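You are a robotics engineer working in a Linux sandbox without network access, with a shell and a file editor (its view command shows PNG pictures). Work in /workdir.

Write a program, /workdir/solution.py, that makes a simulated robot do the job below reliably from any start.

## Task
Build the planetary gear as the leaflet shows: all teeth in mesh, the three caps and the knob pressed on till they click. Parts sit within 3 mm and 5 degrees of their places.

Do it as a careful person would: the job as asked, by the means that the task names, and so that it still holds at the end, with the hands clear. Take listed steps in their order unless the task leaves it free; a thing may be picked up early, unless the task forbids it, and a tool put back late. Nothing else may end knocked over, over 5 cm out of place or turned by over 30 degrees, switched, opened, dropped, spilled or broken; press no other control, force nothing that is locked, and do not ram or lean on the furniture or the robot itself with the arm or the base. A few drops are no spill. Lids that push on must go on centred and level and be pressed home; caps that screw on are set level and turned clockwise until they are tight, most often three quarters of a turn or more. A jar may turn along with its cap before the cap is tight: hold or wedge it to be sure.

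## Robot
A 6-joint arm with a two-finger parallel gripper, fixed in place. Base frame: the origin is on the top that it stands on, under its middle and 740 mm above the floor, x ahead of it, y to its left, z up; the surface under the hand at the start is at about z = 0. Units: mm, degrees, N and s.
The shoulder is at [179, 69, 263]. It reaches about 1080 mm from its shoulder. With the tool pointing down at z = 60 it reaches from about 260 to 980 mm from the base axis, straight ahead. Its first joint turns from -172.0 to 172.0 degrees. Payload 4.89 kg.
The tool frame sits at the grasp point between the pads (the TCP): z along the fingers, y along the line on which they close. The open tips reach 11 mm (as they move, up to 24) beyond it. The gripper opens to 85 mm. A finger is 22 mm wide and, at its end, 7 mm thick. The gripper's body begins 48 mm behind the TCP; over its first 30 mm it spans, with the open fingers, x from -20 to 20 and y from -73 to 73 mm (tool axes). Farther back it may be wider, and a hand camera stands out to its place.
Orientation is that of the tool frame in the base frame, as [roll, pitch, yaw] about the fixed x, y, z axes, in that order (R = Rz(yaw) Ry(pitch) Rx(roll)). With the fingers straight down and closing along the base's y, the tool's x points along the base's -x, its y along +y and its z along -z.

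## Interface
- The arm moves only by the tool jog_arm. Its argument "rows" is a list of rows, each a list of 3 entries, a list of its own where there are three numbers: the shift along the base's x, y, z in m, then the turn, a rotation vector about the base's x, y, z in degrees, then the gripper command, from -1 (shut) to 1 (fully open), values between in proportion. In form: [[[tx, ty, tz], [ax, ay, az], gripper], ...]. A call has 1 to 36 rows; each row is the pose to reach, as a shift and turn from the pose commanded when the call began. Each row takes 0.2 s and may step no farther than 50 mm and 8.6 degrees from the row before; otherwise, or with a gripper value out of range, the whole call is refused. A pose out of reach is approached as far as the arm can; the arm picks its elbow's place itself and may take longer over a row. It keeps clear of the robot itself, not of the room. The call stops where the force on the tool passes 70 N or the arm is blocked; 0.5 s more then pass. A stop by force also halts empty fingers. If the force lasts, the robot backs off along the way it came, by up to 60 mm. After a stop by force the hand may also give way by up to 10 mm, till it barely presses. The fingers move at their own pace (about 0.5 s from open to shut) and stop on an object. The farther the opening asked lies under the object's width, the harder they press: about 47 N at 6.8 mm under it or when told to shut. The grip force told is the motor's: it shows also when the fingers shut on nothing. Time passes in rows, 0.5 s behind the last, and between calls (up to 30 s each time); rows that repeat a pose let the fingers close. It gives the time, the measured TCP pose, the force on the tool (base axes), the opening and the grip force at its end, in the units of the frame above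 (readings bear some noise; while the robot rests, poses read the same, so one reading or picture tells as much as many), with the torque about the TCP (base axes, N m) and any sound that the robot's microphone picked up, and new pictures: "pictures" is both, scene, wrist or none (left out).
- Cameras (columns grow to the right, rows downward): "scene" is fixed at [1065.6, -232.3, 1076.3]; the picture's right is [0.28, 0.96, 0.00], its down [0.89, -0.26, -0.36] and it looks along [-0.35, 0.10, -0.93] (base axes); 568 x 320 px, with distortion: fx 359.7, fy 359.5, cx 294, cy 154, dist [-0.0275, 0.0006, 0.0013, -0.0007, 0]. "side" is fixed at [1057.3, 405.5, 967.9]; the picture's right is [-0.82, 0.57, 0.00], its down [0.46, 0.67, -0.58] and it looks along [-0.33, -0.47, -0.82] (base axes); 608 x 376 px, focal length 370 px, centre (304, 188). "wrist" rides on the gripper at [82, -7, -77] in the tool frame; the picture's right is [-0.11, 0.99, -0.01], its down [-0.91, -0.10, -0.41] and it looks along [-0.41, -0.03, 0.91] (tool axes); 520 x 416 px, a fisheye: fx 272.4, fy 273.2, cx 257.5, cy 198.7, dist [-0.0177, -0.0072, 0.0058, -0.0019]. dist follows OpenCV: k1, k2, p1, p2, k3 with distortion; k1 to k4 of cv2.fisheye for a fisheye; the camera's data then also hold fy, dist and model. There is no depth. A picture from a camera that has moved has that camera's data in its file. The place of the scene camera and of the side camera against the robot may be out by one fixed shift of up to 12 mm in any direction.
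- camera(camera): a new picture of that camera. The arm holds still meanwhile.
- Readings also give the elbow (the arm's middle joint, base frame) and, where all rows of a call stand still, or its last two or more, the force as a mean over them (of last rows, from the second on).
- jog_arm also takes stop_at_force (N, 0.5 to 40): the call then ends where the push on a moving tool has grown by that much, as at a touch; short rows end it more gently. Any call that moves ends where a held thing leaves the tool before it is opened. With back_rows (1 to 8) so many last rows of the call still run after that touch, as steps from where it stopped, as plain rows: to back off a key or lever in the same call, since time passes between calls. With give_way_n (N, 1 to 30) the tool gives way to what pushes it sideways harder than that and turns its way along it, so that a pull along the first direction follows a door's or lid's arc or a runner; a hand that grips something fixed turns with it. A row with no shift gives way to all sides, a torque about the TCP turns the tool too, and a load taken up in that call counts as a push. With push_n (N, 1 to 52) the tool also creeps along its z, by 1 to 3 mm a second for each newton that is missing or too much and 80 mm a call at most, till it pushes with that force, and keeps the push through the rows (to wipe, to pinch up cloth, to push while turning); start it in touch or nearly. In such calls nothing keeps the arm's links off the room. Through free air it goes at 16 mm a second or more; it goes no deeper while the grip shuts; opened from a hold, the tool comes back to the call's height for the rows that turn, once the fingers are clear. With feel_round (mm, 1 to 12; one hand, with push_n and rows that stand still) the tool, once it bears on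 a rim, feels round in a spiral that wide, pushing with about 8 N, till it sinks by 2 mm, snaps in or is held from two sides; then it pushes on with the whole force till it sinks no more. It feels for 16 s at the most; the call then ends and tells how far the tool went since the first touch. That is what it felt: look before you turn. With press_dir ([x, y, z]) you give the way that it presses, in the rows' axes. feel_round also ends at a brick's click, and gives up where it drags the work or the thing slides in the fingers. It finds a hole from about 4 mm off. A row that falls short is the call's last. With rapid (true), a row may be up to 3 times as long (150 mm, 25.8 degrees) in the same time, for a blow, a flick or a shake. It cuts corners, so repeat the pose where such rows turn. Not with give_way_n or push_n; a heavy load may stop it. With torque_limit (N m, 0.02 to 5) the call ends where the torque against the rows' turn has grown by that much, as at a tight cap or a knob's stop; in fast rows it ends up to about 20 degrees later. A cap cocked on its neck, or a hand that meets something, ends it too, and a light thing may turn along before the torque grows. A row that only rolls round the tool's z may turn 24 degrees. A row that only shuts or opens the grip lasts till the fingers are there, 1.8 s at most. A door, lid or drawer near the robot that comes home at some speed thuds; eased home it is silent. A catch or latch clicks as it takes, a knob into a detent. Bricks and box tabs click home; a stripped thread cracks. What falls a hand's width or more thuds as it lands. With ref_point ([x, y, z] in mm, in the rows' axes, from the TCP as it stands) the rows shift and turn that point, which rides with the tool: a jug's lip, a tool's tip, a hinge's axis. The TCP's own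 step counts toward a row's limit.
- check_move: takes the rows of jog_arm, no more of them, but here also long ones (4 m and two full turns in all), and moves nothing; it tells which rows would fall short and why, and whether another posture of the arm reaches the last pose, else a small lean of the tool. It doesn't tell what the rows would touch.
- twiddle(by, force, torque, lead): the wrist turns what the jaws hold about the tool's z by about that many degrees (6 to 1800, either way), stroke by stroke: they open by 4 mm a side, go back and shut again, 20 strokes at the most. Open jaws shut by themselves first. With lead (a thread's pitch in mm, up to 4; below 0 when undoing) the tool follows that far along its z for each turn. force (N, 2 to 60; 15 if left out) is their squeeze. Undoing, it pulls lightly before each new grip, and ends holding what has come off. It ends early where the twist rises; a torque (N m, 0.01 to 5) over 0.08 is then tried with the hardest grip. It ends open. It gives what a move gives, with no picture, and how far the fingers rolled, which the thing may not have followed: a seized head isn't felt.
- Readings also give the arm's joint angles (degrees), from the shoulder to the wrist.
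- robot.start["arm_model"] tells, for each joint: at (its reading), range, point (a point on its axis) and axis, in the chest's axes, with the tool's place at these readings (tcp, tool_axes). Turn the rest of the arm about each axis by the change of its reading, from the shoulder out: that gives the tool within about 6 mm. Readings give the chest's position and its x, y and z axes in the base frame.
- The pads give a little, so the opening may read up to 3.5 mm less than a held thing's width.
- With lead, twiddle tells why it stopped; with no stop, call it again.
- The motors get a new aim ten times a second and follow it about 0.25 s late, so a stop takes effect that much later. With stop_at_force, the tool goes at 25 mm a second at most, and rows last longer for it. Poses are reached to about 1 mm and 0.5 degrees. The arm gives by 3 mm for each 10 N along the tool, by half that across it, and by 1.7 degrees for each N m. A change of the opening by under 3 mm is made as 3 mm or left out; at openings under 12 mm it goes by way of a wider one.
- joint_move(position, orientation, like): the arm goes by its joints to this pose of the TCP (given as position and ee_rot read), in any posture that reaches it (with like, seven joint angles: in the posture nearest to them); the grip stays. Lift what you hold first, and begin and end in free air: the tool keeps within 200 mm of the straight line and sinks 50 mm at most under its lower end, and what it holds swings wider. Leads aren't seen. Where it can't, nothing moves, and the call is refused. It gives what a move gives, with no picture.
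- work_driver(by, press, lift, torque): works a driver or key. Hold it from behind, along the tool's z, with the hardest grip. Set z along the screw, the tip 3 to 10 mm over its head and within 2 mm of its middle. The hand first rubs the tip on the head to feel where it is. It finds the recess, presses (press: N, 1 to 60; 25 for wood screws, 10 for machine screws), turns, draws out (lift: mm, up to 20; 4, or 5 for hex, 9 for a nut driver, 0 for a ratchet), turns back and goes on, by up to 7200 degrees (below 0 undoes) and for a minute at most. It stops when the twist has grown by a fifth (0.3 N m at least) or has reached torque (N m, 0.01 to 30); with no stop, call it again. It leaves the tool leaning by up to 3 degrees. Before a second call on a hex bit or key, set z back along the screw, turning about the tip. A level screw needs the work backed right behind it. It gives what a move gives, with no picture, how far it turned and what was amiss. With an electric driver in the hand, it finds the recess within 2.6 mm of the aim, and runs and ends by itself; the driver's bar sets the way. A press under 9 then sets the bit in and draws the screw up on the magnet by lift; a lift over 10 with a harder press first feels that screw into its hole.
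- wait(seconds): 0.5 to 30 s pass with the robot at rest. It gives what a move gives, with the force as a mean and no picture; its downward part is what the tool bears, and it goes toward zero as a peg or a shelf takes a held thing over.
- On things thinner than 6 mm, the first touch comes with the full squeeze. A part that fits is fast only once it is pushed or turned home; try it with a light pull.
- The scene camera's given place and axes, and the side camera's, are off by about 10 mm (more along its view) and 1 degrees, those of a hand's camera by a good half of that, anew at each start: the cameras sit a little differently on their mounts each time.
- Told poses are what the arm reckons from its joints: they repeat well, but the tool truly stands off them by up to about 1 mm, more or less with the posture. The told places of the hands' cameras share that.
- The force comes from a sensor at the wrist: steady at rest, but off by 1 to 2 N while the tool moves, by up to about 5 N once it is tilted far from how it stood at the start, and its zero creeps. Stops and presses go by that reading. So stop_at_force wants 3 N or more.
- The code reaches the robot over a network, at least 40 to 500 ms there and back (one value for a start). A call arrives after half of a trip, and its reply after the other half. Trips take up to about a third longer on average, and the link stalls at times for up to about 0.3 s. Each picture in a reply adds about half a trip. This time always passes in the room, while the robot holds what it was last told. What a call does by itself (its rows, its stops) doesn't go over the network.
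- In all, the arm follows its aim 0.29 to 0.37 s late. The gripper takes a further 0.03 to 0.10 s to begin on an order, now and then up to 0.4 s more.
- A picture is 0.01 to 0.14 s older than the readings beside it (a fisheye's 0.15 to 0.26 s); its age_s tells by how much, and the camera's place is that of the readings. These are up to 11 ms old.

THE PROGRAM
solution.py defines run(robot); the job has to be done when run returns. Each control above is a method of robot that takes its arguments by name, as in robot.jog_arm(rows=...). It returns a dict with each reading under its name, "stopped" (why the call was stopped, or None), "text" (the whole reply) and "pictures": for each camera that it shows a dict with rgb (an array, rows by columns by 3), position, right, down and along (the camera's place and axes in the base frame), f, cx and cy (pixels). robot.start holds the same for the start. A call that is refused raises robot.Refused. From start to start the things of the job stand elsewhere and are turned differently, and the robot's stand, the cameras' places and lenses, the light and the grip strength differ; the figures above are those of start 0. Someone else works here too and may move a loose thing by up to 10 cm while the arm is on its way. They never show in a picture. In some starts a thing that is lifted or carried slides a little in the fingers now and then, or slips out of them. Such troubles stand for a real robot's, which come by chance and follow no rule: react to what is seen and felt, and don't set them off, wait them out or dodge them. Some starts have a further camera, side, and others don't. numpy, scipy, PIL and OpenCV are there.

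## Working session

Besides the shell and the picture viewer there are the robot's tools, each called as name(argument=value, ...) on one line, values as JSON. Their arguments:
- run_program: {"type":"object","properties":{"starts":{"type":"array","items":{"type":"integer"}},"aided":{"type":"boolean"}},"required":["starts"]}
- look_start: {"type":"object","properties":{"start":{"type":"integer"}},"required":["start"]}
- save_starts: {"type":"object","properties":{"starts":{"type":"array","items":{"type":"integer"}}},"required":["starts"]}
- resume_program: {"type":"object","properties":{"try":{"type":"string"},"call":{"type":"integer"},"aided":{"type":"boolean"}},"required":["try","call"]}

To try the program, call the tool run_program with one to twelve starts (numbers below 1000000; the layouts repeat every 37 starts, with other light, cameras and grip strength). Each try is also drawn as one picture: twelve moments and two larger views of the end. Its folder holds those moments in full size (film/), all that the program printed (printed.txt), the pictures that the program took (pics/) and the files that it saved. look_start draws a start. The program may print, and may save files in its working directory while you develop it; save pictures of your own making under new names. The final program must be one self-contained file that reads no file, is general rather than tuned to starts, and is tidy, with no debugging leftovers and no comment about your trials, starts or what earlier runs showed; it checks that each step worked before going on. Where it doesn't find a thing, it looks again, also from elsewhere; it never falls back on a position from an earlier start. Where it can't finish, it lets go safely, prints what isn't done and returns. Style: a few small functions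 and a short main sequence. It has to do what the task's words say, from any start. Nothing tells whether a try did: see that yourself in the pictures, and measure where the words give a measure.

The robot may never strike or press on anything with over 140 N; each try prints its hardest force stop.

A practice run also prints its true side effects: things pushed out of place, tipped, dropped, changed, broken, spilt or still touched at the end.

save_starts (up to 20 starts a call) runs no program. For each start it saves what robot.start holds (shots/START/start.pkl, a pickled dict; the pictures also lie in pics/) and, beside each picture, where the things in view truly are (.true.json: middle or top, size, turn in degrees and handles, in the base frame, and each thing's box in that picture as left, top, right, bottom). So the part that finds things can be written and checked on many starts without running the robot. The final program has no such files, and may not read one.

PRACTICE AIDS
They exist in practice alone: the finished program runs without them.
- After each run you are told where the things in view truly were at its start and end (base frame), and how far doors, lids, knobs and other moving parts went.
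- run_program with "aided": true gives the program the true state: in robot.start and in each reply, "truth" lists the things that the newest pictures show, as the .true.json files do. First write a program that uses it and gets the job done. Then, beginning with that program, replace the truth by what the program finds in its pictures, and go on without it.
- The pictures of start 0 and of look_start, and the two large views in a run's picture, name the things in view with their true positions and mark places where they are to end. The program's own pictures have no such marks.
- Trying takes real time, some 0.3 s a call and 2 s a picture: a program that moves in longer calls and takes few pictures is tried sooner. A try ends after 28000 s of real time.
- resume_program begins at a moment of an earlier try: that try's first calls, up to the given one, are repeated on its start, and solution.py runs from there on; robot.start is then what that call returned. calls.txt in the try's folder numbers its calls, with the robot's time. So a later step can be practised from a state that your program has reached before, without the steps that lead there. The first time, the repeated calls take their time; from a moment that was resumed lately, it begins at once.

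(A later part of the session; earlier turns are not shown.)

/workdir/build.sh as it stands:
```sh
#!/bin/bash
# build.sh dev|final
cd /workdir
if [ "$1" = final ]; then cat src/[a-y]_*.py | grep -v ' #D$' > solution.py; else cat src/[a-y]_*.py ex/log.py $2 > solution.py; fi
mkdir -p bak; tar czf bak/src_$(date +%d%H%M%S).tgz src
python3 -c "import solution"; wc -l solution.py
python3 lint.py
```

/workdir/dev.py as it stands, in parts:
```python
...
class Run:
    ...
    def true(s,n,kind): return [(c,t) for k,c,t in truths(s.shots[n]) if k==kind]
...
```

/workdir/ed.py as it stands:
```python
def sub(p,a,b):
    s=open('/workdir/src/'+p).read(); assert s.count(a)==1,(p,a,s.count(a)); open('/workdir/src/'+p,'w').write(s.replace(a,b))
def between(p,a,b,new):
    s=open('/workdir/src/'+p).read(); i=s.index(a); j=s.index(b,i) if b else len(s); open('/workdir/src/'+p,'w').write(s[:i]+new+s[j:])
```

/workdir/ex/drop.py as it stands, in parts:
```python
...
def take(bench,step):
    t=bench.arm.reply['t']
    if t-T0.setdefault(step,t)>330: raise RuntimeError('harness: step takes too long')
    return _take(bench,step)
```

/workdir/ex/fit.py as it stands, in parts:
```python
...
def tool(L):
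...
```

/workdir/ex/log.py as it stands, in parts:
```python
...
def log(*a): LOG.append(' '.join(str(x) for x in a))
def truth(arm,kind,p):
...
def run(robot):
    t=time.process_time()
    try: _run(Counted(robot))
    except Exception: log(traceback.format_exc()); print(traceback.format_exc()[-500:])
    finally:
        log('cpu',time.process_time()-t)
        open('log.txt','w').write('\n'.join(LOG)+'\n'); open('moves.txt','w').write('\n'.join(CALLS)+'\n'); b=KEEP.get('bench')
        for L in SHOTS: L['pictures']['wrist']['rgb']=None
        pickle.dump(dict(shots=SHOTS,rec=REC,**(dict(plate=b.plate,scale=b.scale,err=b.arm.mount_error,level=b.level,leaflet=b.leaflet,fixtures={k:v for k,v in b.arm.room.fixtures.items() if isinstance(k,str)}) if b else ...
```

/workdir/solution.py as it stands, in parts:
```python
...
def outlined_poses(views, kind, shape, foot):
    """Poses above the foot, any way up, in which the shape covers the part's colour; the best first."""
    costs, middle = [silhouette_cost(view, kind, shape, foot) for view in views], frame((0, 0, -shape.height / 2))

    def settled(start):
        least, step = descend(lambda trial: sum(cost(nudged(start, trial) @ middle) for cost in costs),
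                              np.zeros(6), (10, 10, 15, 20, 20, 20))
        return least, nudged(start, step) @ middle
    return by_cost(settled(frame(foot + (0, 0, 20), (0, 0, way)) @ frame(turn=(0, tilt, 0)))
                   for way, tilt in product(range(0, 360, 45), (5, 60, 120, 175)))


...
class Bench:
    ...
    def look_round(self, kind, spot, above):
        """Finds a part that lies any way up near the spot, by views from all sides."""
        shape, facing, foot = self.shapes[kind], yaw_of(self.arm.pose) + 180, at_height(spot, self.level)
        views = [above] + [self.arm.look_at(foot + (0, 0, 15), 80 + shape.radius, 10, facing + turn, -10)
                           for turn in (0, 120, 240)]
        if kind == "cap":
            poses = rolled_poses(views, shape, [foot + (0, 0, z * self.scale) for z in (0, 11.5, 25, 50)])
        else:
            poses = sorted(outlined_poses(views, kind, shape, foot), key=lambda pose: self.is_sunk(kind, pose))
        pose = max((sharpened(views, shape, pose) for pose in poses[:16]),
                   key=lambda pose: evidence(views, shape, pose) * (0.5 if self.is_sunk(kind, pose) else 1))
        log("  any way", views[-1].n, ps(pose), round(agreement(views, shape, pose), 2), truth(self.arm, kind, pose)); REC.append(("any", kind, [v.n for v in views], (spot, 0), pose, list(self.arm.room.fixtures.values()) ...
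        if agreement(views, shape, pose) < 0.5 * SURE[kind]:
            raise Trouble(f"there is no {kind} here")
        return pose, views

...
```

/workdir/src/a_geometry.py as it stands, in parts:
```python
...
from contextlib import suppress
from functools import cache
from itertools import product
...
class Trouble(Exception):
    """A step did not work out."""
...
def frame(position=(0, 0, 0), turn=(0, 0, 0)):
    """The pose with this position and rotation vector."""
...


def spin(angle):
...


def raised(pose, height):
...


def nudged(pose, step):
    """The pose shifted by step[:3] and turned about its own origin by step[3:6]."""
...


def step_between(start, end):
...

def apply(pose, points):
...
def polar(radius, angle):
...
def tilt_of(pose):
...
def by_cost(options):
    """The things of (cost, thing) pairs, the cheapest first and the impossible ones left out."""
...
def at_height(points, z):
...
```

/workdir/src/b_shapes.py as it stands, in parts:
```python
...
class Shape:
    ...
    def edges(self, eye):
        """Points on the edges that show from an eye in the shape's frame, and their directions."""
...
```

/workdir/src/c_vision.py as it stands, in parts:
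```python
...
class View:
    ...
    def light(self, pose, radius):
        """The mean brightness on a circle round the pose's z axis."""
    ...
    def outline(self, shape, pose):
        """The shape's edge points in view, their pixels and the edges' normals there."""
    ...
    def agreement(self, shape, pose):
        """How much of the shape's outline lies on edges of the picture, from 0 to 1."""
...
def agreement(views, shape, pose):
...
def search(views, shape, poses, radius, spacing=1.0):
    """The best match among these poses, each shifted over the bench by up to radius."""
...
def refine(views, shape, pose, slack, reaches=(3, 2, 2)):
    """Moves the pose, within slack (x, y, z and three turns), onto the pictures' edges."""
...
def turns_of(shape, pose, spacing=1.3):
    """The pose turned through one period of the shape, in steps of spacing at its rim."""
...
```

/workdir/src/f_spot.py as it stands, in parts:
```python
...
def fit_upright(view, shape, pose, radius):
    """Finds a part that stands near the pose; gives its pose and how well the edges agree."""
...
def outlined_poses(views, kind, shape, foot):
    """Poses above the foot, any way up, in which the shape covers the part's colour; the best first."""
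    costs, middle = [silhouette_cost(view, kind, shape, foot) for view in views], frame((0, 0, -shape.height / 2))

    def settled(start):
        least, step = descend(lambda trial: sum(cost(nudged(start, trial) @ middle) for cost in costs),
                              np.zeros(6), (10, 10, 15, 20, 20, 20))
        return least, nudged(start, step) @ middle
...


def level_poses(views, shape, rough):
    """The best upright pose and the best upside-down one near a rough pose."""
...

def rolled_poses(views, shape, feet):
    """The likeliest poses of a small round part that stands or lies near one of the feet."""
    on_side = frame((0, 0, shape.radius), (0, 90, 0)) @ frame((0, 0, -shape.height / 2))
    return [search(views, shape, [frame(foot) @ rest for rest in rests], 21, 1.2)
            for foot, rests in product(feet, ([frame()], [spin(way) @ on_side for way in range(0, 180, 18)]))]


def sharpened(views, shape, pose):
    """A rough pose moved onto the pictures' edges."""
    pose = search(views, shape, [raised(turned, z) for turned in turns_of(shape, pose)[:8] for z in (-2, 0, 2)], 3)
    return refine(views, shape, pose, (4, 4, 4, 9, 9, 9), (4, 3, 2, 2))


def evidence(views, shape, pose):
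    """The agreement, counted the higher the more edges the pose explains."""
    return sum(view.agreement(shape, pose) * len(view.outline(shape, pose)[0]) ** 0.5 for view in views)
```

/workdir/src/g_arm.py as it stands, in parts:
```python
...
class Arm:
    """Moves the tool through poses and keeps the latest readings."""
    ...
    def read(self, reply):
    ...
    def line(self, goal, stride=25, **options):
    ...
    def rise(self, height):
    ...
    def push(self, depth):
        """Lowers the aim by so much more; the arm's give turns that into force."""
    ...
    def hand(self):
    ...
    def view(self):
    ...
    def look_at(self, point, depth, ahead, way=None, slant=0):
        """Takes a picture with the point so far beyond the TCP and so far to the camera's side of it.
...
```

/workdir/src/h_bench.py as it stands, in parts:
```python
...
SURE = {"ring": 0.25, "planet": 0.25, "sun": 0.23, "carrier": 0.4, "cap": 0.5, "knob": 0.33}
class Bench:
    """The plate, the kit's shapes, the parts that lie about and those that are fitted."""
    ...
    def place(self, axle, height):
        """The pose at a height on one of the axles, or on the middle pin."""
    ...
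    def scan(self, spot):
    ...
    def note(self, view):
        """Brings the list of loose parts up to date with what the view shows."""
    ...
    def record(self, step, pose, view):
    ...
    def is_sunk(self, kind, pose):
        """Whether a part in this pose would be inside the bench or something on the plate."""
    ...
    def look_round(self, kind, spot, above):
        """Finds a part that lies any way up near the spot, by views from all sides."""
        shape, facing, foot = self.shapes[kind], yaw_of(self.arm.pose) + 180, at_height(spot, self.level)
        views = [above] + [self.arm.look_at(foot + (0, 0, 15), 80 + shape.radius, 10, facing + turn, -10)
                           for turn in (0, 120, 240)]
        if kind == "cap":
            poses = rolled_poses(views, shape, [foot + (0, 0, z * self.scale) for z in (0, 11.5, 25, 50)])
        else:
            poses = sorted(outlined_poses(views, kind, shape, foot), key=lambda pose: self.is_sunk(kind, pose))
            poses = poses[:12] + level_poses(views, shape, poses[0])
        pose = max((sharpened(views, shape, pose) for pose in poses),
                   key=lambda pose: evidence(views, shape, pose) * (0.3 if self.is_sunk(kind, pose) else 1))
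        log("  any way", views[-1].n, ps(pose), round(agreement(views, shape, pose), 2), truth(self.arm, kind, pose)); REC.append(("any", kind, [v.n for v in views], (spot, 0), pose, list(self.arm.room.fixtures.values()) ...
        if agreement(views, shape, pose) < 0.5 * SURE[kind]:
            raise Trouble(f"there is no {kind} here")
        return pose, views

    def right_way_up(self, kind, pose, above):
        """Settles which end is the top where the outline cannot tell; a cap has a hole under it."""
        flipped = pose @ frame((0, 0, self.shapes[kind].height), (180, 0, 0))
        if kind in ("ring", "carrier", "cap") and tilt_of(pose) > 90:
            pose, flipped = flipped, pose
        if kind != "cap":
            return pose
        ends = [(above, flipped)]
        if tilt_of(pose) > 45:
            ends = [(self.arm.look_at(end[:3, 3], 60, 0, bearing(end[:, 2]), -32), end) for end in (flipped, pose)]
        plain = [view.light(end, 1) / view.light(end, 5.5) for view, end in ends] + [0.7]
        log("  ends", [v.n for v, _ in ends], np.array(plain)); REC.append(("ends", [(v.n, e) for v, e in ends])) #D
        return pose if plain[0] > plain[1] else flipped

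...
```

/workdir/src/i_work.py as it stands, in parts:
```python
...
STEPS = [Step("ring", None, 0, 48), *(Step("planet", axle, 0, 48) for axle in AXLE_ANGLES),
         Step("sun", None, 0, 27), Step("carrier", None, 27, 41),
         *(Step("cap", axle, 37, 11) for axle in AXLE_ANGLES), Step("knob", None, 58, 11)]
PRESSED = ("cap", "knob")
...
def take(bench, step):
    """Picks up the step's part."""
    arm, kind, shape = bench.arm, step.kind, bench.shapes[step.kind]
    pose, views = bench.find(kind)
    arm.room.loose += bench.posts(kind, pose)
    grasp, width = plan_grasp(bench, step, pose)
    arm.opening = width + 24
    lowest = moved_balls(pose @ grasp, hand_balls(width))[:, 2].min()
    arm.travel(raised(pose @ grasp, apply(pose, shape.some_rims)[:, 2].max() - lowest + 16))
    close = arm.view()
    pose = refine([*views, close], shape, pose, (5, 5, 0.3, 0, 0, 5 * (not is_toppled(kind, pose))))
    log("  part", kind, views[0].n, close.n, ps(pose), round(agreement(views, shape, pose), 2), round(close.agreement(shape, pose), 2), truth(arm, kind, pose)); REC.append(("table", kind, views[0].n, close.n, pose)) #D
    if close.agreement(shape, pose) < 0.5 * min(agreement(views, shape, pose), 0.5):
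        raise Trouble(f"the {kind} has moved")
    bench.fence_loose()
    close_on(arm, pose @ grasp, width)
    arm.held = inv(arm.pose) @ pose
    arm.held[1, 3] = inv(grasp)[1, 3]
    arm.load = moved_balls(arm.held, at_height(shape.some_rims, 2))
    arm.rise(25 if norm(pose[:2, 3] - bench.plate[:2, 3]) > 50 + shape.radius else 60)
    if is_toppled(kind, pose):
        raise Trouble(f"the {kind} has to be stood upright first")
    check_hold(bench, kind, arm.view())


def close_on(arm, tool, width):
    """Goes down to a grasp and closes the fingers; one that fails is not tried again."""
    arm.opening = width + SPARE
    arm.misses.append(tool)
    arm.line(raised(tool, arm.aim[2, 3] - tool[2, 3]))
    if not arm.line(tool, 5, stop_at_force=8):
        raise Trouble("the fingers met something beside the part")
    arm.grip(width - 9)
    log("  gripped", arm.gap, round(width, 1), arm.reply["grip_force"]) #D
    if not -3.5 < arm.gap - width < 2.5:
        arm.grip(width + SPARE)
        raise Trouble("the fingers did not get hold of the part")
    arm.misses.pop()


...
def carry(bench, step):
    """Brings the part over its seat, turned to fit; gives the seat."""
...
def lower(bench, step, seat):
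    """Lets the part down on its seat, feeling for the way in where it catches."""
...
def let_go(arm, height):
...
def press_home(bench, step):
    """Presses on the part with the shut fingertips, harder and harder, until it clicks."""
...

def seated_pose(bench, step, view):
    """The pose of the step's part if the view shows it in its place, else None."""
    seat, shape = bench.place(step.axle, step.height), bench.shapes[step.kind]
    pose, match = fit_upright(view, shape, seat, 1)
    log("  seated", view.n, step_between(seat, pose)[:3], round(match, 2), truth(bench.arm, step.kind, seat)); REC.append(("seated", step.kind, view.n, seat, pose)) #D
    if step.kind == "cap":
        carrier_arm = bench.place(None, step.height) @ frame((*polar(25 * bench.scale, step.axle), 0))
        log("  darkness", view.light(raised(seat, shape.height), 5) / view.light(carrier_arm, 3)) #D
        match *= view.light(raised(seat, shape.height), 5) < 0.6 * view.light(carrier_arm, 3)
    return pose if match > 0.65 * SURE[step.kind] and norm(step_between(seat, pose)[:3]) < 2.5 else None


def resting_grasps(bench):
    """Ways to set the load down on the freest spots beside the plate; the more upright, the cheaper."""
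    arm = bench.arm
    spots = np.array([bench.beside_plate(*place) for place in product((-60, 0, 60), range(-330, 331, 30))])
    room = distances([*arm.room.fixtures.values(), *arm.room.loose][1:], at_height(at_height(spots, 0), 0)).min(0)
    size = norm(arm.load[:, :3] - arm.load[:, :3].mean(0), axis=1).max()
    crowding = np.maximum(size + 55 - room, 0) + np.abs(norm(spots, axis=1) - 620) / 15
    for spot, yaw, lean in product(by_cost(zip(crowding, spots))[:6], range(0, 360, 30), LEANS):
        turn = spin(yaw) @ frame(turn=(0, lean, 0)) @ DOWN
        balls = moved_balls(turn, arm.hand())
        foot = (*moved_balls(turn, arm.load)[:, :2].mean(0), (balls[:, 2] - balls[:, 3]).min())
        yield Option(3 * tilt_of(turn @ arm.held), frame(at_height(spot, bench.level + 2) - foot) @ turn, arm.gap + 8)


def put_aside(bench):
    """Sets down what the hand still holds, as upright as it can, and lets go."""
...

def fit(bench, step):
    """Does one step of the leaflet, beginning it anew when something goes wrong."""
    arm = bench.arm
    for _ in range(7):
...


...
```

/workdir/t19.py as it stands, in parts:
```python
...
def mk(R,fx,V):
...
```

```bash
cd /workdir && python3 - <<'E'
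from ed import *
sub('f_spot.py','''    return by_cost(settled(frame(foot + (0, 0, 20), (0, 0, way)) @ frame(turn=(0, tilt, 0)))
                   for way, tilt in product(range(0, 360, 45), (5, 60, 120, 175)))
''','''    poses = by_cost(settled(frame(foot + (0, 0, 20), (0, 0, way)) @ frame(turn=(0, tilt, 0)))
                    for way, tilt in product(range(0, 360, 30), (5, 50, 90, 130, 175)))
    return [pose for k, pose in enumerate(poses) if all(tilt_of(inv(pose) @ other) > 6 for other in poses[:k])]
''')
sub('h_bench.py','(0.5 if self.is_sunk(kind, pose) else 1)','(0.3 if self.is_sunk(kind, pose) else 1)')
E
export OMP_NUM_THREADS=1; python3 t19.py 018_start{0,1,2,4,6} > v/a.txt & python3 t19.py 018_start{8,9,10,11,15,21} 017_start1 > v/b.txt; wait; cat v/a.txt v/b.txt | cut -c6-56 | paste - - -
```

```text
0 19 ring [-0. -0.  0.] tilt 177/3 ag 0.34 t 15 0 	0 77 cap [-1. -0. -0.] tilt 90/90 ag 0.47 t 4 0 	0 101 knob [-0.  1. -4.] tilt 82/80 ag 0.24 t 4 1  
1 53 cap [-0.  0.  0.] tilt 89/90 ag 0.44 t 4 0 	2 48 carrier [-0.  0. -0.] tilt 1/0 ag 0.60 t 14 0 	2 84 cap [-1.  0.  0.] tilt 89/90 ag 0.46 t 3 0 
2 104 knob [-0.  0.  1.] tilt 28/32 ag 0.33 t 4 3  	4 19 ring [0. 0. 1.] tilt 177/3 ag 0.36 t 16 0 	4 51 sun [0. 0. 1.] tilt 106/106 ag 0.26 t 15 0 
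4 74 carrier [-0. -0. -0.] tilt 163/17 ag 0.60 t 15	4 110 knob [ 0. -0.  1.] tilt 180/180 ag 0.42 t 4 2	4 122 knob [ 0. -0.  2.] tilt 179/180 ag 0.42 t 4 2
4 131 knob [ 3. -2.  5.] tilt 45/58 ag 0.23 t 4 1  	6 18 ring [ 0. -1.  1.] tilt 173/7 ag 0.36 t 21 0 	6 71 cap [ 1. -0.  0.] tilt 90/90 ag 0.50 t 4 0 
6 90 knob [ 1. -1.  1.] tilt 154/154 ag 0.36 t 4 2 	6 97 knob [ 1. -0.  0.] tilt 151/150 ag 0.36 t 4 2 	8 41 sun [-0. -0.  0.] tilt 90/90 ag 0.26 t 14 2   
8 96 cap [ 16.  -9. -25.] tilt 1/87 ag 0.38 t 4 2  	9 48 cap [ 1. -0. -0.] tilt 88/90 ag 0.50 t 4 0 	9 84 cap [-0.  0. -1.] tilt 2/180 ag 0.37 t 4 2   c
9 91 cap [ 1.  1. -0.] tilt 88/90 ag 0.52 t 4 0 	9 119 knob [-0. -0.  1.] tilt 180/180 ag 0.45 t 4 0	10 28 planet [-0. -0. -1.] tilt 22/22 ag 0.38 t 14 
10 87 cap [-0.  0.  1.] tilt 6/0 ag 0.33 t 4 2   ch	11 51 planet [-1.  0. -1.] tilt 0/0 ag 0.33 t 12 3 	11 97 cap [-2.  1. -1.] tilt 89/90 ag 0.37 t 3 0 
15 18 ring [ 0. -0.  0.] tilt 174/6 ag 0.37 t 20 0 	15 66 cap [-1. -0. -0.] tilt 90/90 ag 0.48 t 4 0 	15 99 knob [0. 0. 1.] tilt 180/180 ag 0.43 t 4 2   
15 106 knob [ 0. -1.  0.] tilt 47/48 ag 0.35 t 4 0 	21 19 ring [ 0. -1.  1.] tilt 175/5 ag 0.39 t 16 0 	21 48 sun [0. 0. 0.] tilt 88/89 ag 0.28 t 14 2   ch
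1 23 planet [-0.  1. -2.] tilt 0/0 ag 0.39 t 14 3  	1 89 planet [ 0.  1. -2.] tilt 0/0 ag 0.40 t 13 3  	
```

```bash
cd /workdir && python3 - <<'E'
import glob,re,numpy as np
D={}
for d in glob.glob('runs/017_*')+glob.glob('runs/018_*'):
    L=open(d+'/log.txt').read().splitlines()
    for i,l in enumerate(L):
        if l.startswith('STEP'): k=re.search(r"kind='(\w+)'",l)[1]; tr=False
        if l.startswith('TROUBLE'): tr=True
        if l.startswith('  seated'):
            m=re.match(r'  seated (\d+) \[(.*?)\] ([\d.]+)',l); off=np.linalg.norm([float(x) for x in m[2].split()])
            dk=float(L[i+1].split()[1]) if k=='cap' else 0
            D.setdefault((k,tr),[]).append((float(m[3]),off,dk))
for k in sorted(D):
    a=np.array(D[k]); print(k,len(a),'match',np.sort(a[:,0])[[0,1,-2,-1]] if len(a)>1 else a[:,0],'off max %.1f'%a[:,1].max(),'dark %.2f..%.2f'%(a[:,2].min(),a[:,2].max()))
E
grep -A14 "any way 87" runs/018_start10/log.txt | cut -c1-190 | grep -v loose; grep -B3 "has moved" runs/018_start11/log.txt runs/018_start9/log.txt | grep "part " | cut -c1-200
```

```text
('cap', False) 45 match [0.27 0.33 0.57 0.62] off max 1.3 dark 0.29..0.50
('cap', True) 41 match [0.06 0.06 0.3  0.35] off max 2.8 dark 0.35..0.94
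('carrier', False) 16 match [0.5  0.5  0.54 0.55] off max 0.7 dark 0.00..0.00
('carrier', True) 7 match [0.12 0.13 0.15 0.15] off max 1.7 dark 0.00..0.00
('knob', False) 11 match [0.08 0.38 0.41 0.42] off max 3.4 dark 0.00..0.00
('knob', True) 24 match [0.04 0.04 0.12 0.13] off max 3.8 dark 0.00..0.00
('planet', False) 51 match [0.31 0.31 0.39 0.39] off max 1.4 dark 0.00..0.00
('planet', True) 20 match [0.04 0.05 0.08 0.08] off max 2.0 dark 0.00..0.00
('ring', False) 18 match [0.29 0.3  0.36 0.36] off max 1.3 dark 0.00..0.00
('ring', True) 5 match [0.07 0.07 0.1  0.11] off max 2.3 dark 0.00..0.00
('sun', False) 15 match [0.26 0.27 0.33 0.33] off max 1.1 dark 0.00..0.00
('sun', True) 13 match [0.05 0.05 0.08 0.32] off max 2.0 dark 0.00..0.00
  any way 87 (651.67,-97.58,5.20) yaw 3.7 tilt 6.3 0.33 TRUE-EST [0.02 0.21 0.35] yaw -51.0 tilt 0
  ends [84] [1.02 0.8 ]
  chosen 169 [-34.86 450.42  -9.71  -2.68  29.82  80.08] 0
  part cap 84 88 (651.67,-97.94,5.11) yaw -14.2 tilt 6.3 0.35 0.24 TRUE-EST [0.17 0.33 0.44] yaw -51.0 tilt 0
TROUBLE the fingers met something beside the part 658.0 None
  seated 90 [0.17 0.12 0.  ] 0.2 TRUE-EST [-65.83 -30.31  -0.34] yaw -163.0 tilt 0
  darkness 0.86173254
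STEP Step(kind='cap', axle=240, height=37, entry=11) 668.6
runs/018_start11/log.txt-  part planet 30 31 (431.42,-248.05,-6.81) yaw 16.4 tilt 0.0 0.34 0.12 TRUE-EST [-0.42  0.05  1.81] yaw -32.0 tilt 6
runs/018_start11/log.txt-  part planet 34 35 (431.55,-248.23,-6.41) yaw 16.1 tilt 0.0 0.33 0.16 TRUE-EST [-0.55  0.23  1.41] yaw -32.0 tilt 6
runs/018_start9/log.txt-  part cap 88 94 (659.45,-66.44,2.76) yaw 3.1 tilt 87.9 0.52 0.25 TRUE-EST [ 0.28  0.14 -0.06] yaw -24.0 tilt 90
```

```bash
cd /workdir && python3 - <<'E'
from ed import *
between('f_spot.py','def sharpened',None,'''def sharpened(views, shape, pose):
    """A rough pose moved onto the pictures' edges."""
    pose = search(views, shape, [raised(turned, z) for turned in turns_of(shape, pose)[:8] for z in (-2, 0, 2)], 3)
    return refine(views, shape, pose, (4, 4, 4, 9, 9, 9), (4, 3, 2, 2))


def likeliest(views, shape, poses, is_sunk):
    """Of the poses near these rough ones, the one that explains the most edges the best."""
    def evidence(pose):
        total = sum(view.agreement(shape, pose) * len(view.outline(shape, pose)[0]) ** 0.5 for view in views)
        return total / 5 if is_sunk(pose) else total

    middle = frame((0, 0, shape.height / 2))
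    jolts = [np.zeros(6), *np.diag((0, 0, 5, 12, 12, 0))[2:5], *np.diag((0, 0, -5, -12, -12, 0))[2:5]]
    for _ in range(3):
        best = max((sharpened(views, shape, pose) for pose in poses), key=evidence)
        poses = [nudged(best @ middle, jolt) @ inv(middle) for jolt in jolts]
    return best


''')
between('h_bench.py','        if kind == "cap":\n            poses = rolled','        log("  any way"','''        is_sunk = partial(self.is_sunk, kind)
        if kind == "cap":
            poses = rolled_poses(views, shape, [foot + (0, 0, z * self.scale) for z in (0, 11.5, 25, 50)])
        else:
            poses = sorted(outlined_poses(views, kind, shape, foot), key=is_sunk)[:10]
            poses += level_poses(views, shape, poses[0])
        pose = likeliest(views, shape, poses, is_sunk)
''')
sub('a_geometry.py','import cache','import cache, partial')
E
export OMP_NUM_THREADS=1; python3 t19.py 018_start{0,2,4} > v/a.txt & python3 t19.py 018_start{8,9,10,11} > v/b.txt; wait; cat v/a.txt v/b.txt | cut -c6-56 | paste - - -
grep -h -A2 "  seated [0-9]* \[.*\] 0.\(27\|33\) " runs/01[78]_*/log.txt | grep -B1 darkness | cut -c1-120
grep -B1 "darkness 0.[345]" runs/018_*/log.txt | grep seated | grep -v "TRUE-EST \[ *-*[01]\.[0-9]* *-*[01]\." | cut -c1-150
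grep -B2 "has moved" runs/01[78]_*/log.txt | grep "  part " | cut -c1-170
```

```text
0 19 ring [-0. -0.  0.] tilt 177/3 ag 0.34 t 26 0 	0 77 cap [-1. -0. -0.] tilt 90/90 ag 0.48 t 4 0 	0 101 knob [-0.  0.  1.] tilt 81/80 ag 0.35 t 5 1  
2 48 carrier [-0.  0. -0.] tilt 0/0 ag 0.60 t 18 0 	2 84 cap [-1.  0.  0.] tilt 89/90 ag 0.47 t 4 0 	2 104 knob [-0.  0.  0.] tilt 31/32 ag 0.39 t 5 2  
4 19 ring [0. 0. 1.] tilt 177/3 ag 0.36 t 26 0 	4 51 sun [-0.  0.  1.] tilt 106/106 ag 0.26 t 19 0 	4 74 carrier [-0. -0. -0.] tilt 163/17 ag 0.60 t 19
4 110 knob [ 0. -0.  1.] tilt 180/180 ag 0.42 t 6 2	4 122 knob [ 0. -0.  2.] tilt 180/180 ag 0.42 t 6 2	4 131 knob [-0. -0. -0.] tilt 57/58 ag 0.35 t 5 1  
8 41 sun [-0. -0.  0.] tilt 90/90 ag 0.26 t 19 2   	8 96 cap [ 16.  -9. -25.] tilt 4/87 ag 0.39 t 5 2  	9 48 cap [ 1. -0. -0.] tilt 88/90 ag 0.50 t 4 0 
9 84 cap [-0.  0. -1.] tilt 1/180 ag 0.37 t 5 2   c	9 91 cap [ 1.  1. -0.] tilt 88/90 ag 0.53 t 5 0 	9 119 knob [-0. -0.  1.] tilt 179/180 ag 0.45 t 5 0
10 28 planet [-0. -0. -1.] tilt 22/22 ag 0.38 t 20 	10 87 cap [0. 0. 1.] tilt 6/0 ag 0.34 t 5 2   chose	11 51 planet [-1.  0. -1.] tilt 1/0 ag 0.33 t 19 3 
11 97 cap [-2.  1. -1.] tilt 89/90 ag 0.37 t 4 0 		
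  seated 63 [ 0.34 -0.47  0.  ] 0.33 TRUE-EST [-0.21  0.79  1.08] yaw -94.0 tilt 0
  darkness 0.43855977
--
  seated 74 [-0.36 -0.02 -0.  ] 0.27 TRUE-EST [-0.77 -0.06  1.4 ] yaw 129.0 tilt 0
  darkness 0.3358993
runs/017_start28/log.txt-  part carrier 35 36 (621.35,456.57,-7.82) yaw 105.8 tilt 0.0 0.71 0.03 TRUE-EST [ 58.75 -36.57  -0.18] yaw 19.0 tilt 0
runs/018_start10/log.txt-  part cap 111 117 (674.02,-146.65,13.23) yaw -96.6 tilt 90.6 0.32 0.14 TRUE-EST [-23.14  40.16   0.87] yaw -51.0 tilt 0
runs/018_start11/log.txt-  part planet 30 31 (431.42,-248.05,-6.81) yaw 16.4 tilt 0.0 0.34 0.12 TRUE-EST [-0.42  0.05  1.81] yaw -32.0 tilt 6
runs/018_start11/log.txt-  part planet 34 35 (431.55,-248.23,-6.41) yaw 16.1 tilt 0.0 0.33 0.16 TRUE-EST [-0.55  0.23  1.41] yaw -32.0 tilt 6
runs/018_start4/log.txt-  part carrier 61 62 (549.56,49.93,-1.17) yaw 78.4 tilt 0.0 0.69 0.01 TRUE-EST [ 67.41 -43.5    0.67] yaw 109.0 tilt 0
runs/018_start9/log.txt-  part cap 88 94 (659.45,-66.44,2.76) yaw 3.1 tilt 87.9 0.52 0.25 TRUE-EST [ 0.28  0.14 -0.06] yaw -24.0 tilt 90
```

```bash
cd /workdir && python3 - <<'E'
from ed import *
between('f_spot.py','def rolled_poses','def sharpened','''def rolled_poses(views, shape, foot, heights):
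    """Poses of a small round part that stands or lies near the foot at one of the heights; the best first."""
    on_side = frame((0, 0, shape.radius), (0, 90, 0)) @ frame((0, 0, -shape.height / 2))
    rests = [frame()], [spin(way) @ on_side for way in range(0, 180, 18)]
    poses = (search(views, shape, [frame(foot + shift) @ way for way in ways], 7, 1.2)
             for *shift, ways in product((-14, 0, 14), (-14, 0, 14), heights, rests))
    return by_cost((-agreement(views, shape, pose), pose) for pose in poses)


''')
between('h_bench.py','        if kind == "cap":\n            poses = rolled','        log("  any way"','''        poses = (rolled_poses(views, shape, foot, np.multiply((0, 11.5, 25, 50), self.scale)) if kind == "cap"
                 else outlined_poses(views, kind, shape, foot))
        poses = sorted(poses, key=is_sunk)[:10]
        pose = likeliest(views, shape, poses + level_poses(views, shape, poses[0]), is_sunk)
''')
sub('h_bench.py','if agreement(views, shape, pose) < 0.5 * SURE[kind]:','if agreement(views, shape, pose) < 0.5 * SURE[kind] or is_sunk(pose):')
sub('i_work.py','if close.agreement(shape, pose) < 0.5 * min(','if close.agreement(shape, pose) < 0.4 * min(')
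E
export OMP_NUM_THREADS=1; python3 t19.py 018_start{8,9} | cut -c6-76 &
cat > t26.py <<'E'
from dev import *
A=[]
for name in sorted(glob.glob('runs/017_*')+glob.glob('runs/018_*')):
    R=Run(name[5:])
    for e in R.rec:
        if e[0]=='seated' and e[1]=='cap':
            v=R.view(e[2]); seat=e[3]; on=any(norm(c-apply(seat,(0,0,8)))<4 for c,t in R.true(e[2],'cap'))
            arm=seat.copy(); arm[:2,3]=R.plate[:2,3]+(seat[:2,3]-R.plate[:2,3])*25/40.5
            A.append((on,v.light(seat,5.5)/v.light(arm,3),v.light(raised(seat,15),5)/v.light(arm,3),v.agreement(R.shapes['cap'],e[4]),fit_upright(v,R.shapes['cap'],raised(seat,1.3),1)[1]))
A=np.array(A,float)
for on in (1,0): B=A[A[:,0]==on,1:]; print(on,len(B),B.min(0),np.median(B,0),B.max(0))
E
python3 t26.py; wait
```

```text
1 46 [0.25 0.29 0.27 0.26] [0.31 0.36 0.44 0.43] [0.4  0.5  0.62 0.59]
0 40 [0.89 0.68 0.06 0.06] [0.98 0.83 0.13 0.11] [1.   0.94 0.3  0.33]
8 41 sun [-0. -0.  0.] tilt 90/90 ag 0.26 t 19 2   chosen 387 478 18 [ 
8 96 cap [ 16.  -9. -25.] tilt 179/87 ag 0.39 t 7 1   chosen 487 549 25
9 48 cap [ 1. -0. -0.] tilt 88/90 ag 0.50 t 7 0 
9 84 cap [-0.  0. -1.] tilt 1/180 ag 0.37 t 7 2   chosen 137 335 24 [  
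9 91 cap [ 1.  1. -0.] tilt 88/90 ag 0.53 t 7 0 
9 119 knob [-0. -0.  1.] tilt 179/180 ag 0.45 t 5 0 
```

```bash
cd /workdir && cat > t24.py <<'E'
from t19 import *
R=Run('018_start8')
e=[e for e in R.rec if e[0]=='any' and e[2][-1]==96][0]
_,kind,ns,seen,pose,fx=e; V=[R.view(n) for n in ns]; b=mk(R,fx,V); sh=R.shapes[kind]; foot=at_height((785,181),R.level)
print(R.level,R.scale,sh.some_rims.mean(0),len(sh.some_rims))
P=rolled_poses(V,sh,foot,np.multiply((0,11.5,25,50),R.scale))
for p in P[:14]: print(apply(p,(0,0,8)).round(),round(tilt_of(p)),b.is_sunk(kind,p),round(agreement(V,sh,p),2))
E
OMP_NUM_THREADS=1 python3 t24.py; grep -n "STEP\|seated\|TROUBLE" runs/018_start8/log.txt | sed -n 14,32p | cut -c1-130
```

```text
-9.234080503995731 1.0584317332780653 [0.04 0.   7.85] 89
[765. 187.  52.] 0 False 0.34
[765. 188.  52.] 0 False 0.25
[765. 187.  52.] 90 False 0.21
[782. 179.  26.] 90 False 0.18
[785. 189.  25.] 0 False 0.17
[766. 188.  52.] 90 False 0.15
[792. 166.  26.] 90 False 0.15
[786. 160.  -1.] 90 True 0.15
[770. 180.  25.] 0 True 0.13
[777. 180.  11.] 90 True 0.13
[778. 180.  11.] 90 True 0.13
[770. 178.  11.] 0 True 0.12
[785. 189.  26.] 90 False 0.12
[771. 180.  -1.] 90 True 0.12
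86:  seated 44 [-1.07  0.73  0.  ] 0.05 TRUE-EST [ -13.47 -329.82  -11.44] yaw 37.0 tilt 0
88:STEP Step(kind='sun', axle=None, height=0, entry=27) 315.0
105:  seated 49 [-0.45 -0.07 -0.  ] 0.29 TRUE-EST [-0.47  0.18  0.56] yaw 50.0 tilt 0
106:STEP Step(kind='carrier', axle=None, height=27, entry=41) 362.3
117:  seated 54 [ 0.36 -0.29 -0.  ] 0.51 TRUE-EST [-0.06  0.24  0.48] yaw -32.0 tilt 0
118:STEP Step(kind='cap', axle=0, height=37, entry=11) 398.5
128:TROUBLE the part slipped out of the fingers 415.6 thud
130:  seated 59 [-1.5  -1.57 -0.  ] 0.11 TRUE-EST [  98.37 -171.12  -50.6 ] yaw -127.0 tilt 0
133:STEP Step(kind='cap', axle=0, height=37, entry=11) 426.4
143:  seated 64 [ 0.33 -0.03 -0.  ] 0.52 TRUE-EST [ 0.37 -0.12  1.4 ] yaw 137.0 tilt 0
152:STEP Step(kind='cap', axle=120, height=37, entry=11) 473.2
161:TROUBLE the part slipped out of the fingers 494.3 None
163:  seated 69 [-0.1  -0.49  0.  ] 0.08 TRUE-EST [ 16.23  -9.06 -23.6 ] yaw -131.0 tilt 87
166:STEP Step(kind='cap', axle=120, height=37, entry=11) 504.4
176:  seated 74 [-0.36 -0.02 -0.  ] 0.27 TRUE-EST [-0.77 -0.06  1.4 ] yaw 129.0 tilt 0
179:STEP Step(kind='cap', axle=120, height=37, entry=11) 537.9
198:TROUBLE there is no cap here 653.8 None
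200:  seated 98 [-0.34 -0.07 -0.  ] 0.35 TRUE-EST [-0.77 -0.06  1.4 ] yaw 129.0 tilt 0
208:STEP Step(kind='cap', axle=240, height=37, entry=11) 702.2
```

```bash
cd /workdir && python3 - <<'E'
from ed import *
between('i_work.py','def seated_pose','def resting_grasps','''def seated_pose(bench, step, view):
    """The pose of the step's part if the view shows it in its place; a cap hides the carrier's white."""
    seat, shape = bench.place(step.axle, step.height), bench.shapes[step.kind]
    pose, match = fit_upright(view, shape, seat, 1)
    log("  seated", view.n, step_between(seat, pose)[:3], round(match, 2), truth(bench.arm, step.kind, seat)); REC.append(("seated", step.kind, view.n, seat, pose)) #D
    there = match > 0.65 * SURE[step.kind]
    if step.kind == "cap":
        white = view.light(bench.place(None, step.height) @ frame((*polar(25 * bench.scale, step.axle), 0)), 3)
        there = max(view.light(seat, 5.5), view.light(raised(seat, shape.height), 5)) < 0.68 * white
        log("  darkness", view.light(seat, 5.5) / white, view.light(raised(seat, shape.height), 5) / white) #D
    if not there or norm(step_between(seat, pose)[:3]) > 2.5:
        raise Trouble(f"the {step.kind} is not on its seat")
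    return pose


''')
between('i_work.py','def fit(',None,'''def put_on(bench, step):
    """Takes the step's part and sets it on its seat; where that goes wrong, frees the hand."""
    arm = bench.arm
    try:
        take(bench, step)
        lower(bench, step, carry(bench, step))
        let_go(arm, 50)
    except (Trouble, arm.robot.Refused) as trouble:
        print(f"Going on with the {step.kind}: {trouble}.")
        log("TROUBLE", trouble, arm.reply["t"], arm.reply.get("heard")) #D
        put_aside(bench)
        bench.scan(arm.pose[:2, 3])


def fit(bench, step):
    """Does one step of the leaflet and checks it; begins it anew until it has worked."""
    arm = bench.arm
    arm.clicked = False
    for _ in range(12):
        log("STEP", step, arm.reply["t"]) #D
        put_on(bench, step)
        view = arm.look_at(bench.place(step.axle, step.height)[:3, 3], 100, 30)
        with suppress(Trouble):
            pose = seated_pose(bench, step, view)
            if step.kind in PRESSED and not arm.clicked:
                press_home(bench, step)
            return bench.record(step, pose, view)
        bench.mishap = True
        bench.note(view)
    raise Trouble(f"the {step.kind} could not be fitted")


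def run(robot):
    arm, todo = Arm(robot), list(STEPS)
    try:
        bench = Bench(arm)
        KEEP["bench"] = bench #D
        while todo:
            fit(bench, todo[0])
            todo.pop(0)
        print("The planetary gear is built.")
    except (Trouble, robot.Refused) as trouble:
        print(f"Stopped: {trouble}. Not fitted: {', '.join(step.kind for step in todo)}.")
    arm.rise(60)
''')
sub('i_work.py','''    if not arm.line(tool, 5, stop_at_force=8):
        raise Trouble("the fingers met something beside the part")
''','''    if not arm.line(tool, 5, stop_at_force=8):
        if arm.pose[2, 3] > tool[2, 3] + 4:
            raise Trouble("the fingers met something beside the part")
        arm.push(-1.5)
''')
sub('h_bench.py','''        ends = [(above, flipped)]
        if tilt_of(pose) > 45:''','''        ends = [(above, flipped)]
        if tilt_of(pose) < 12:
            pose = frame((*(pose + flipped)[:2, 3] / 2, pose[2, 3]))
        elif tilt_of(pose) > 45:''')
E
sed -i 's/^SALT=1/SALT=2/; s/>330: raise/>520: raise/' ex/drop.py; sed -i 's/print(traceback.format_exc()\[-500:\])/print(traceback.format_exc()[-60:])/' ex/log.py
./build.sh dev ex/drop.py
```

```text
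1442 solution.py
unused: ['__getattr__', '_fit']
```

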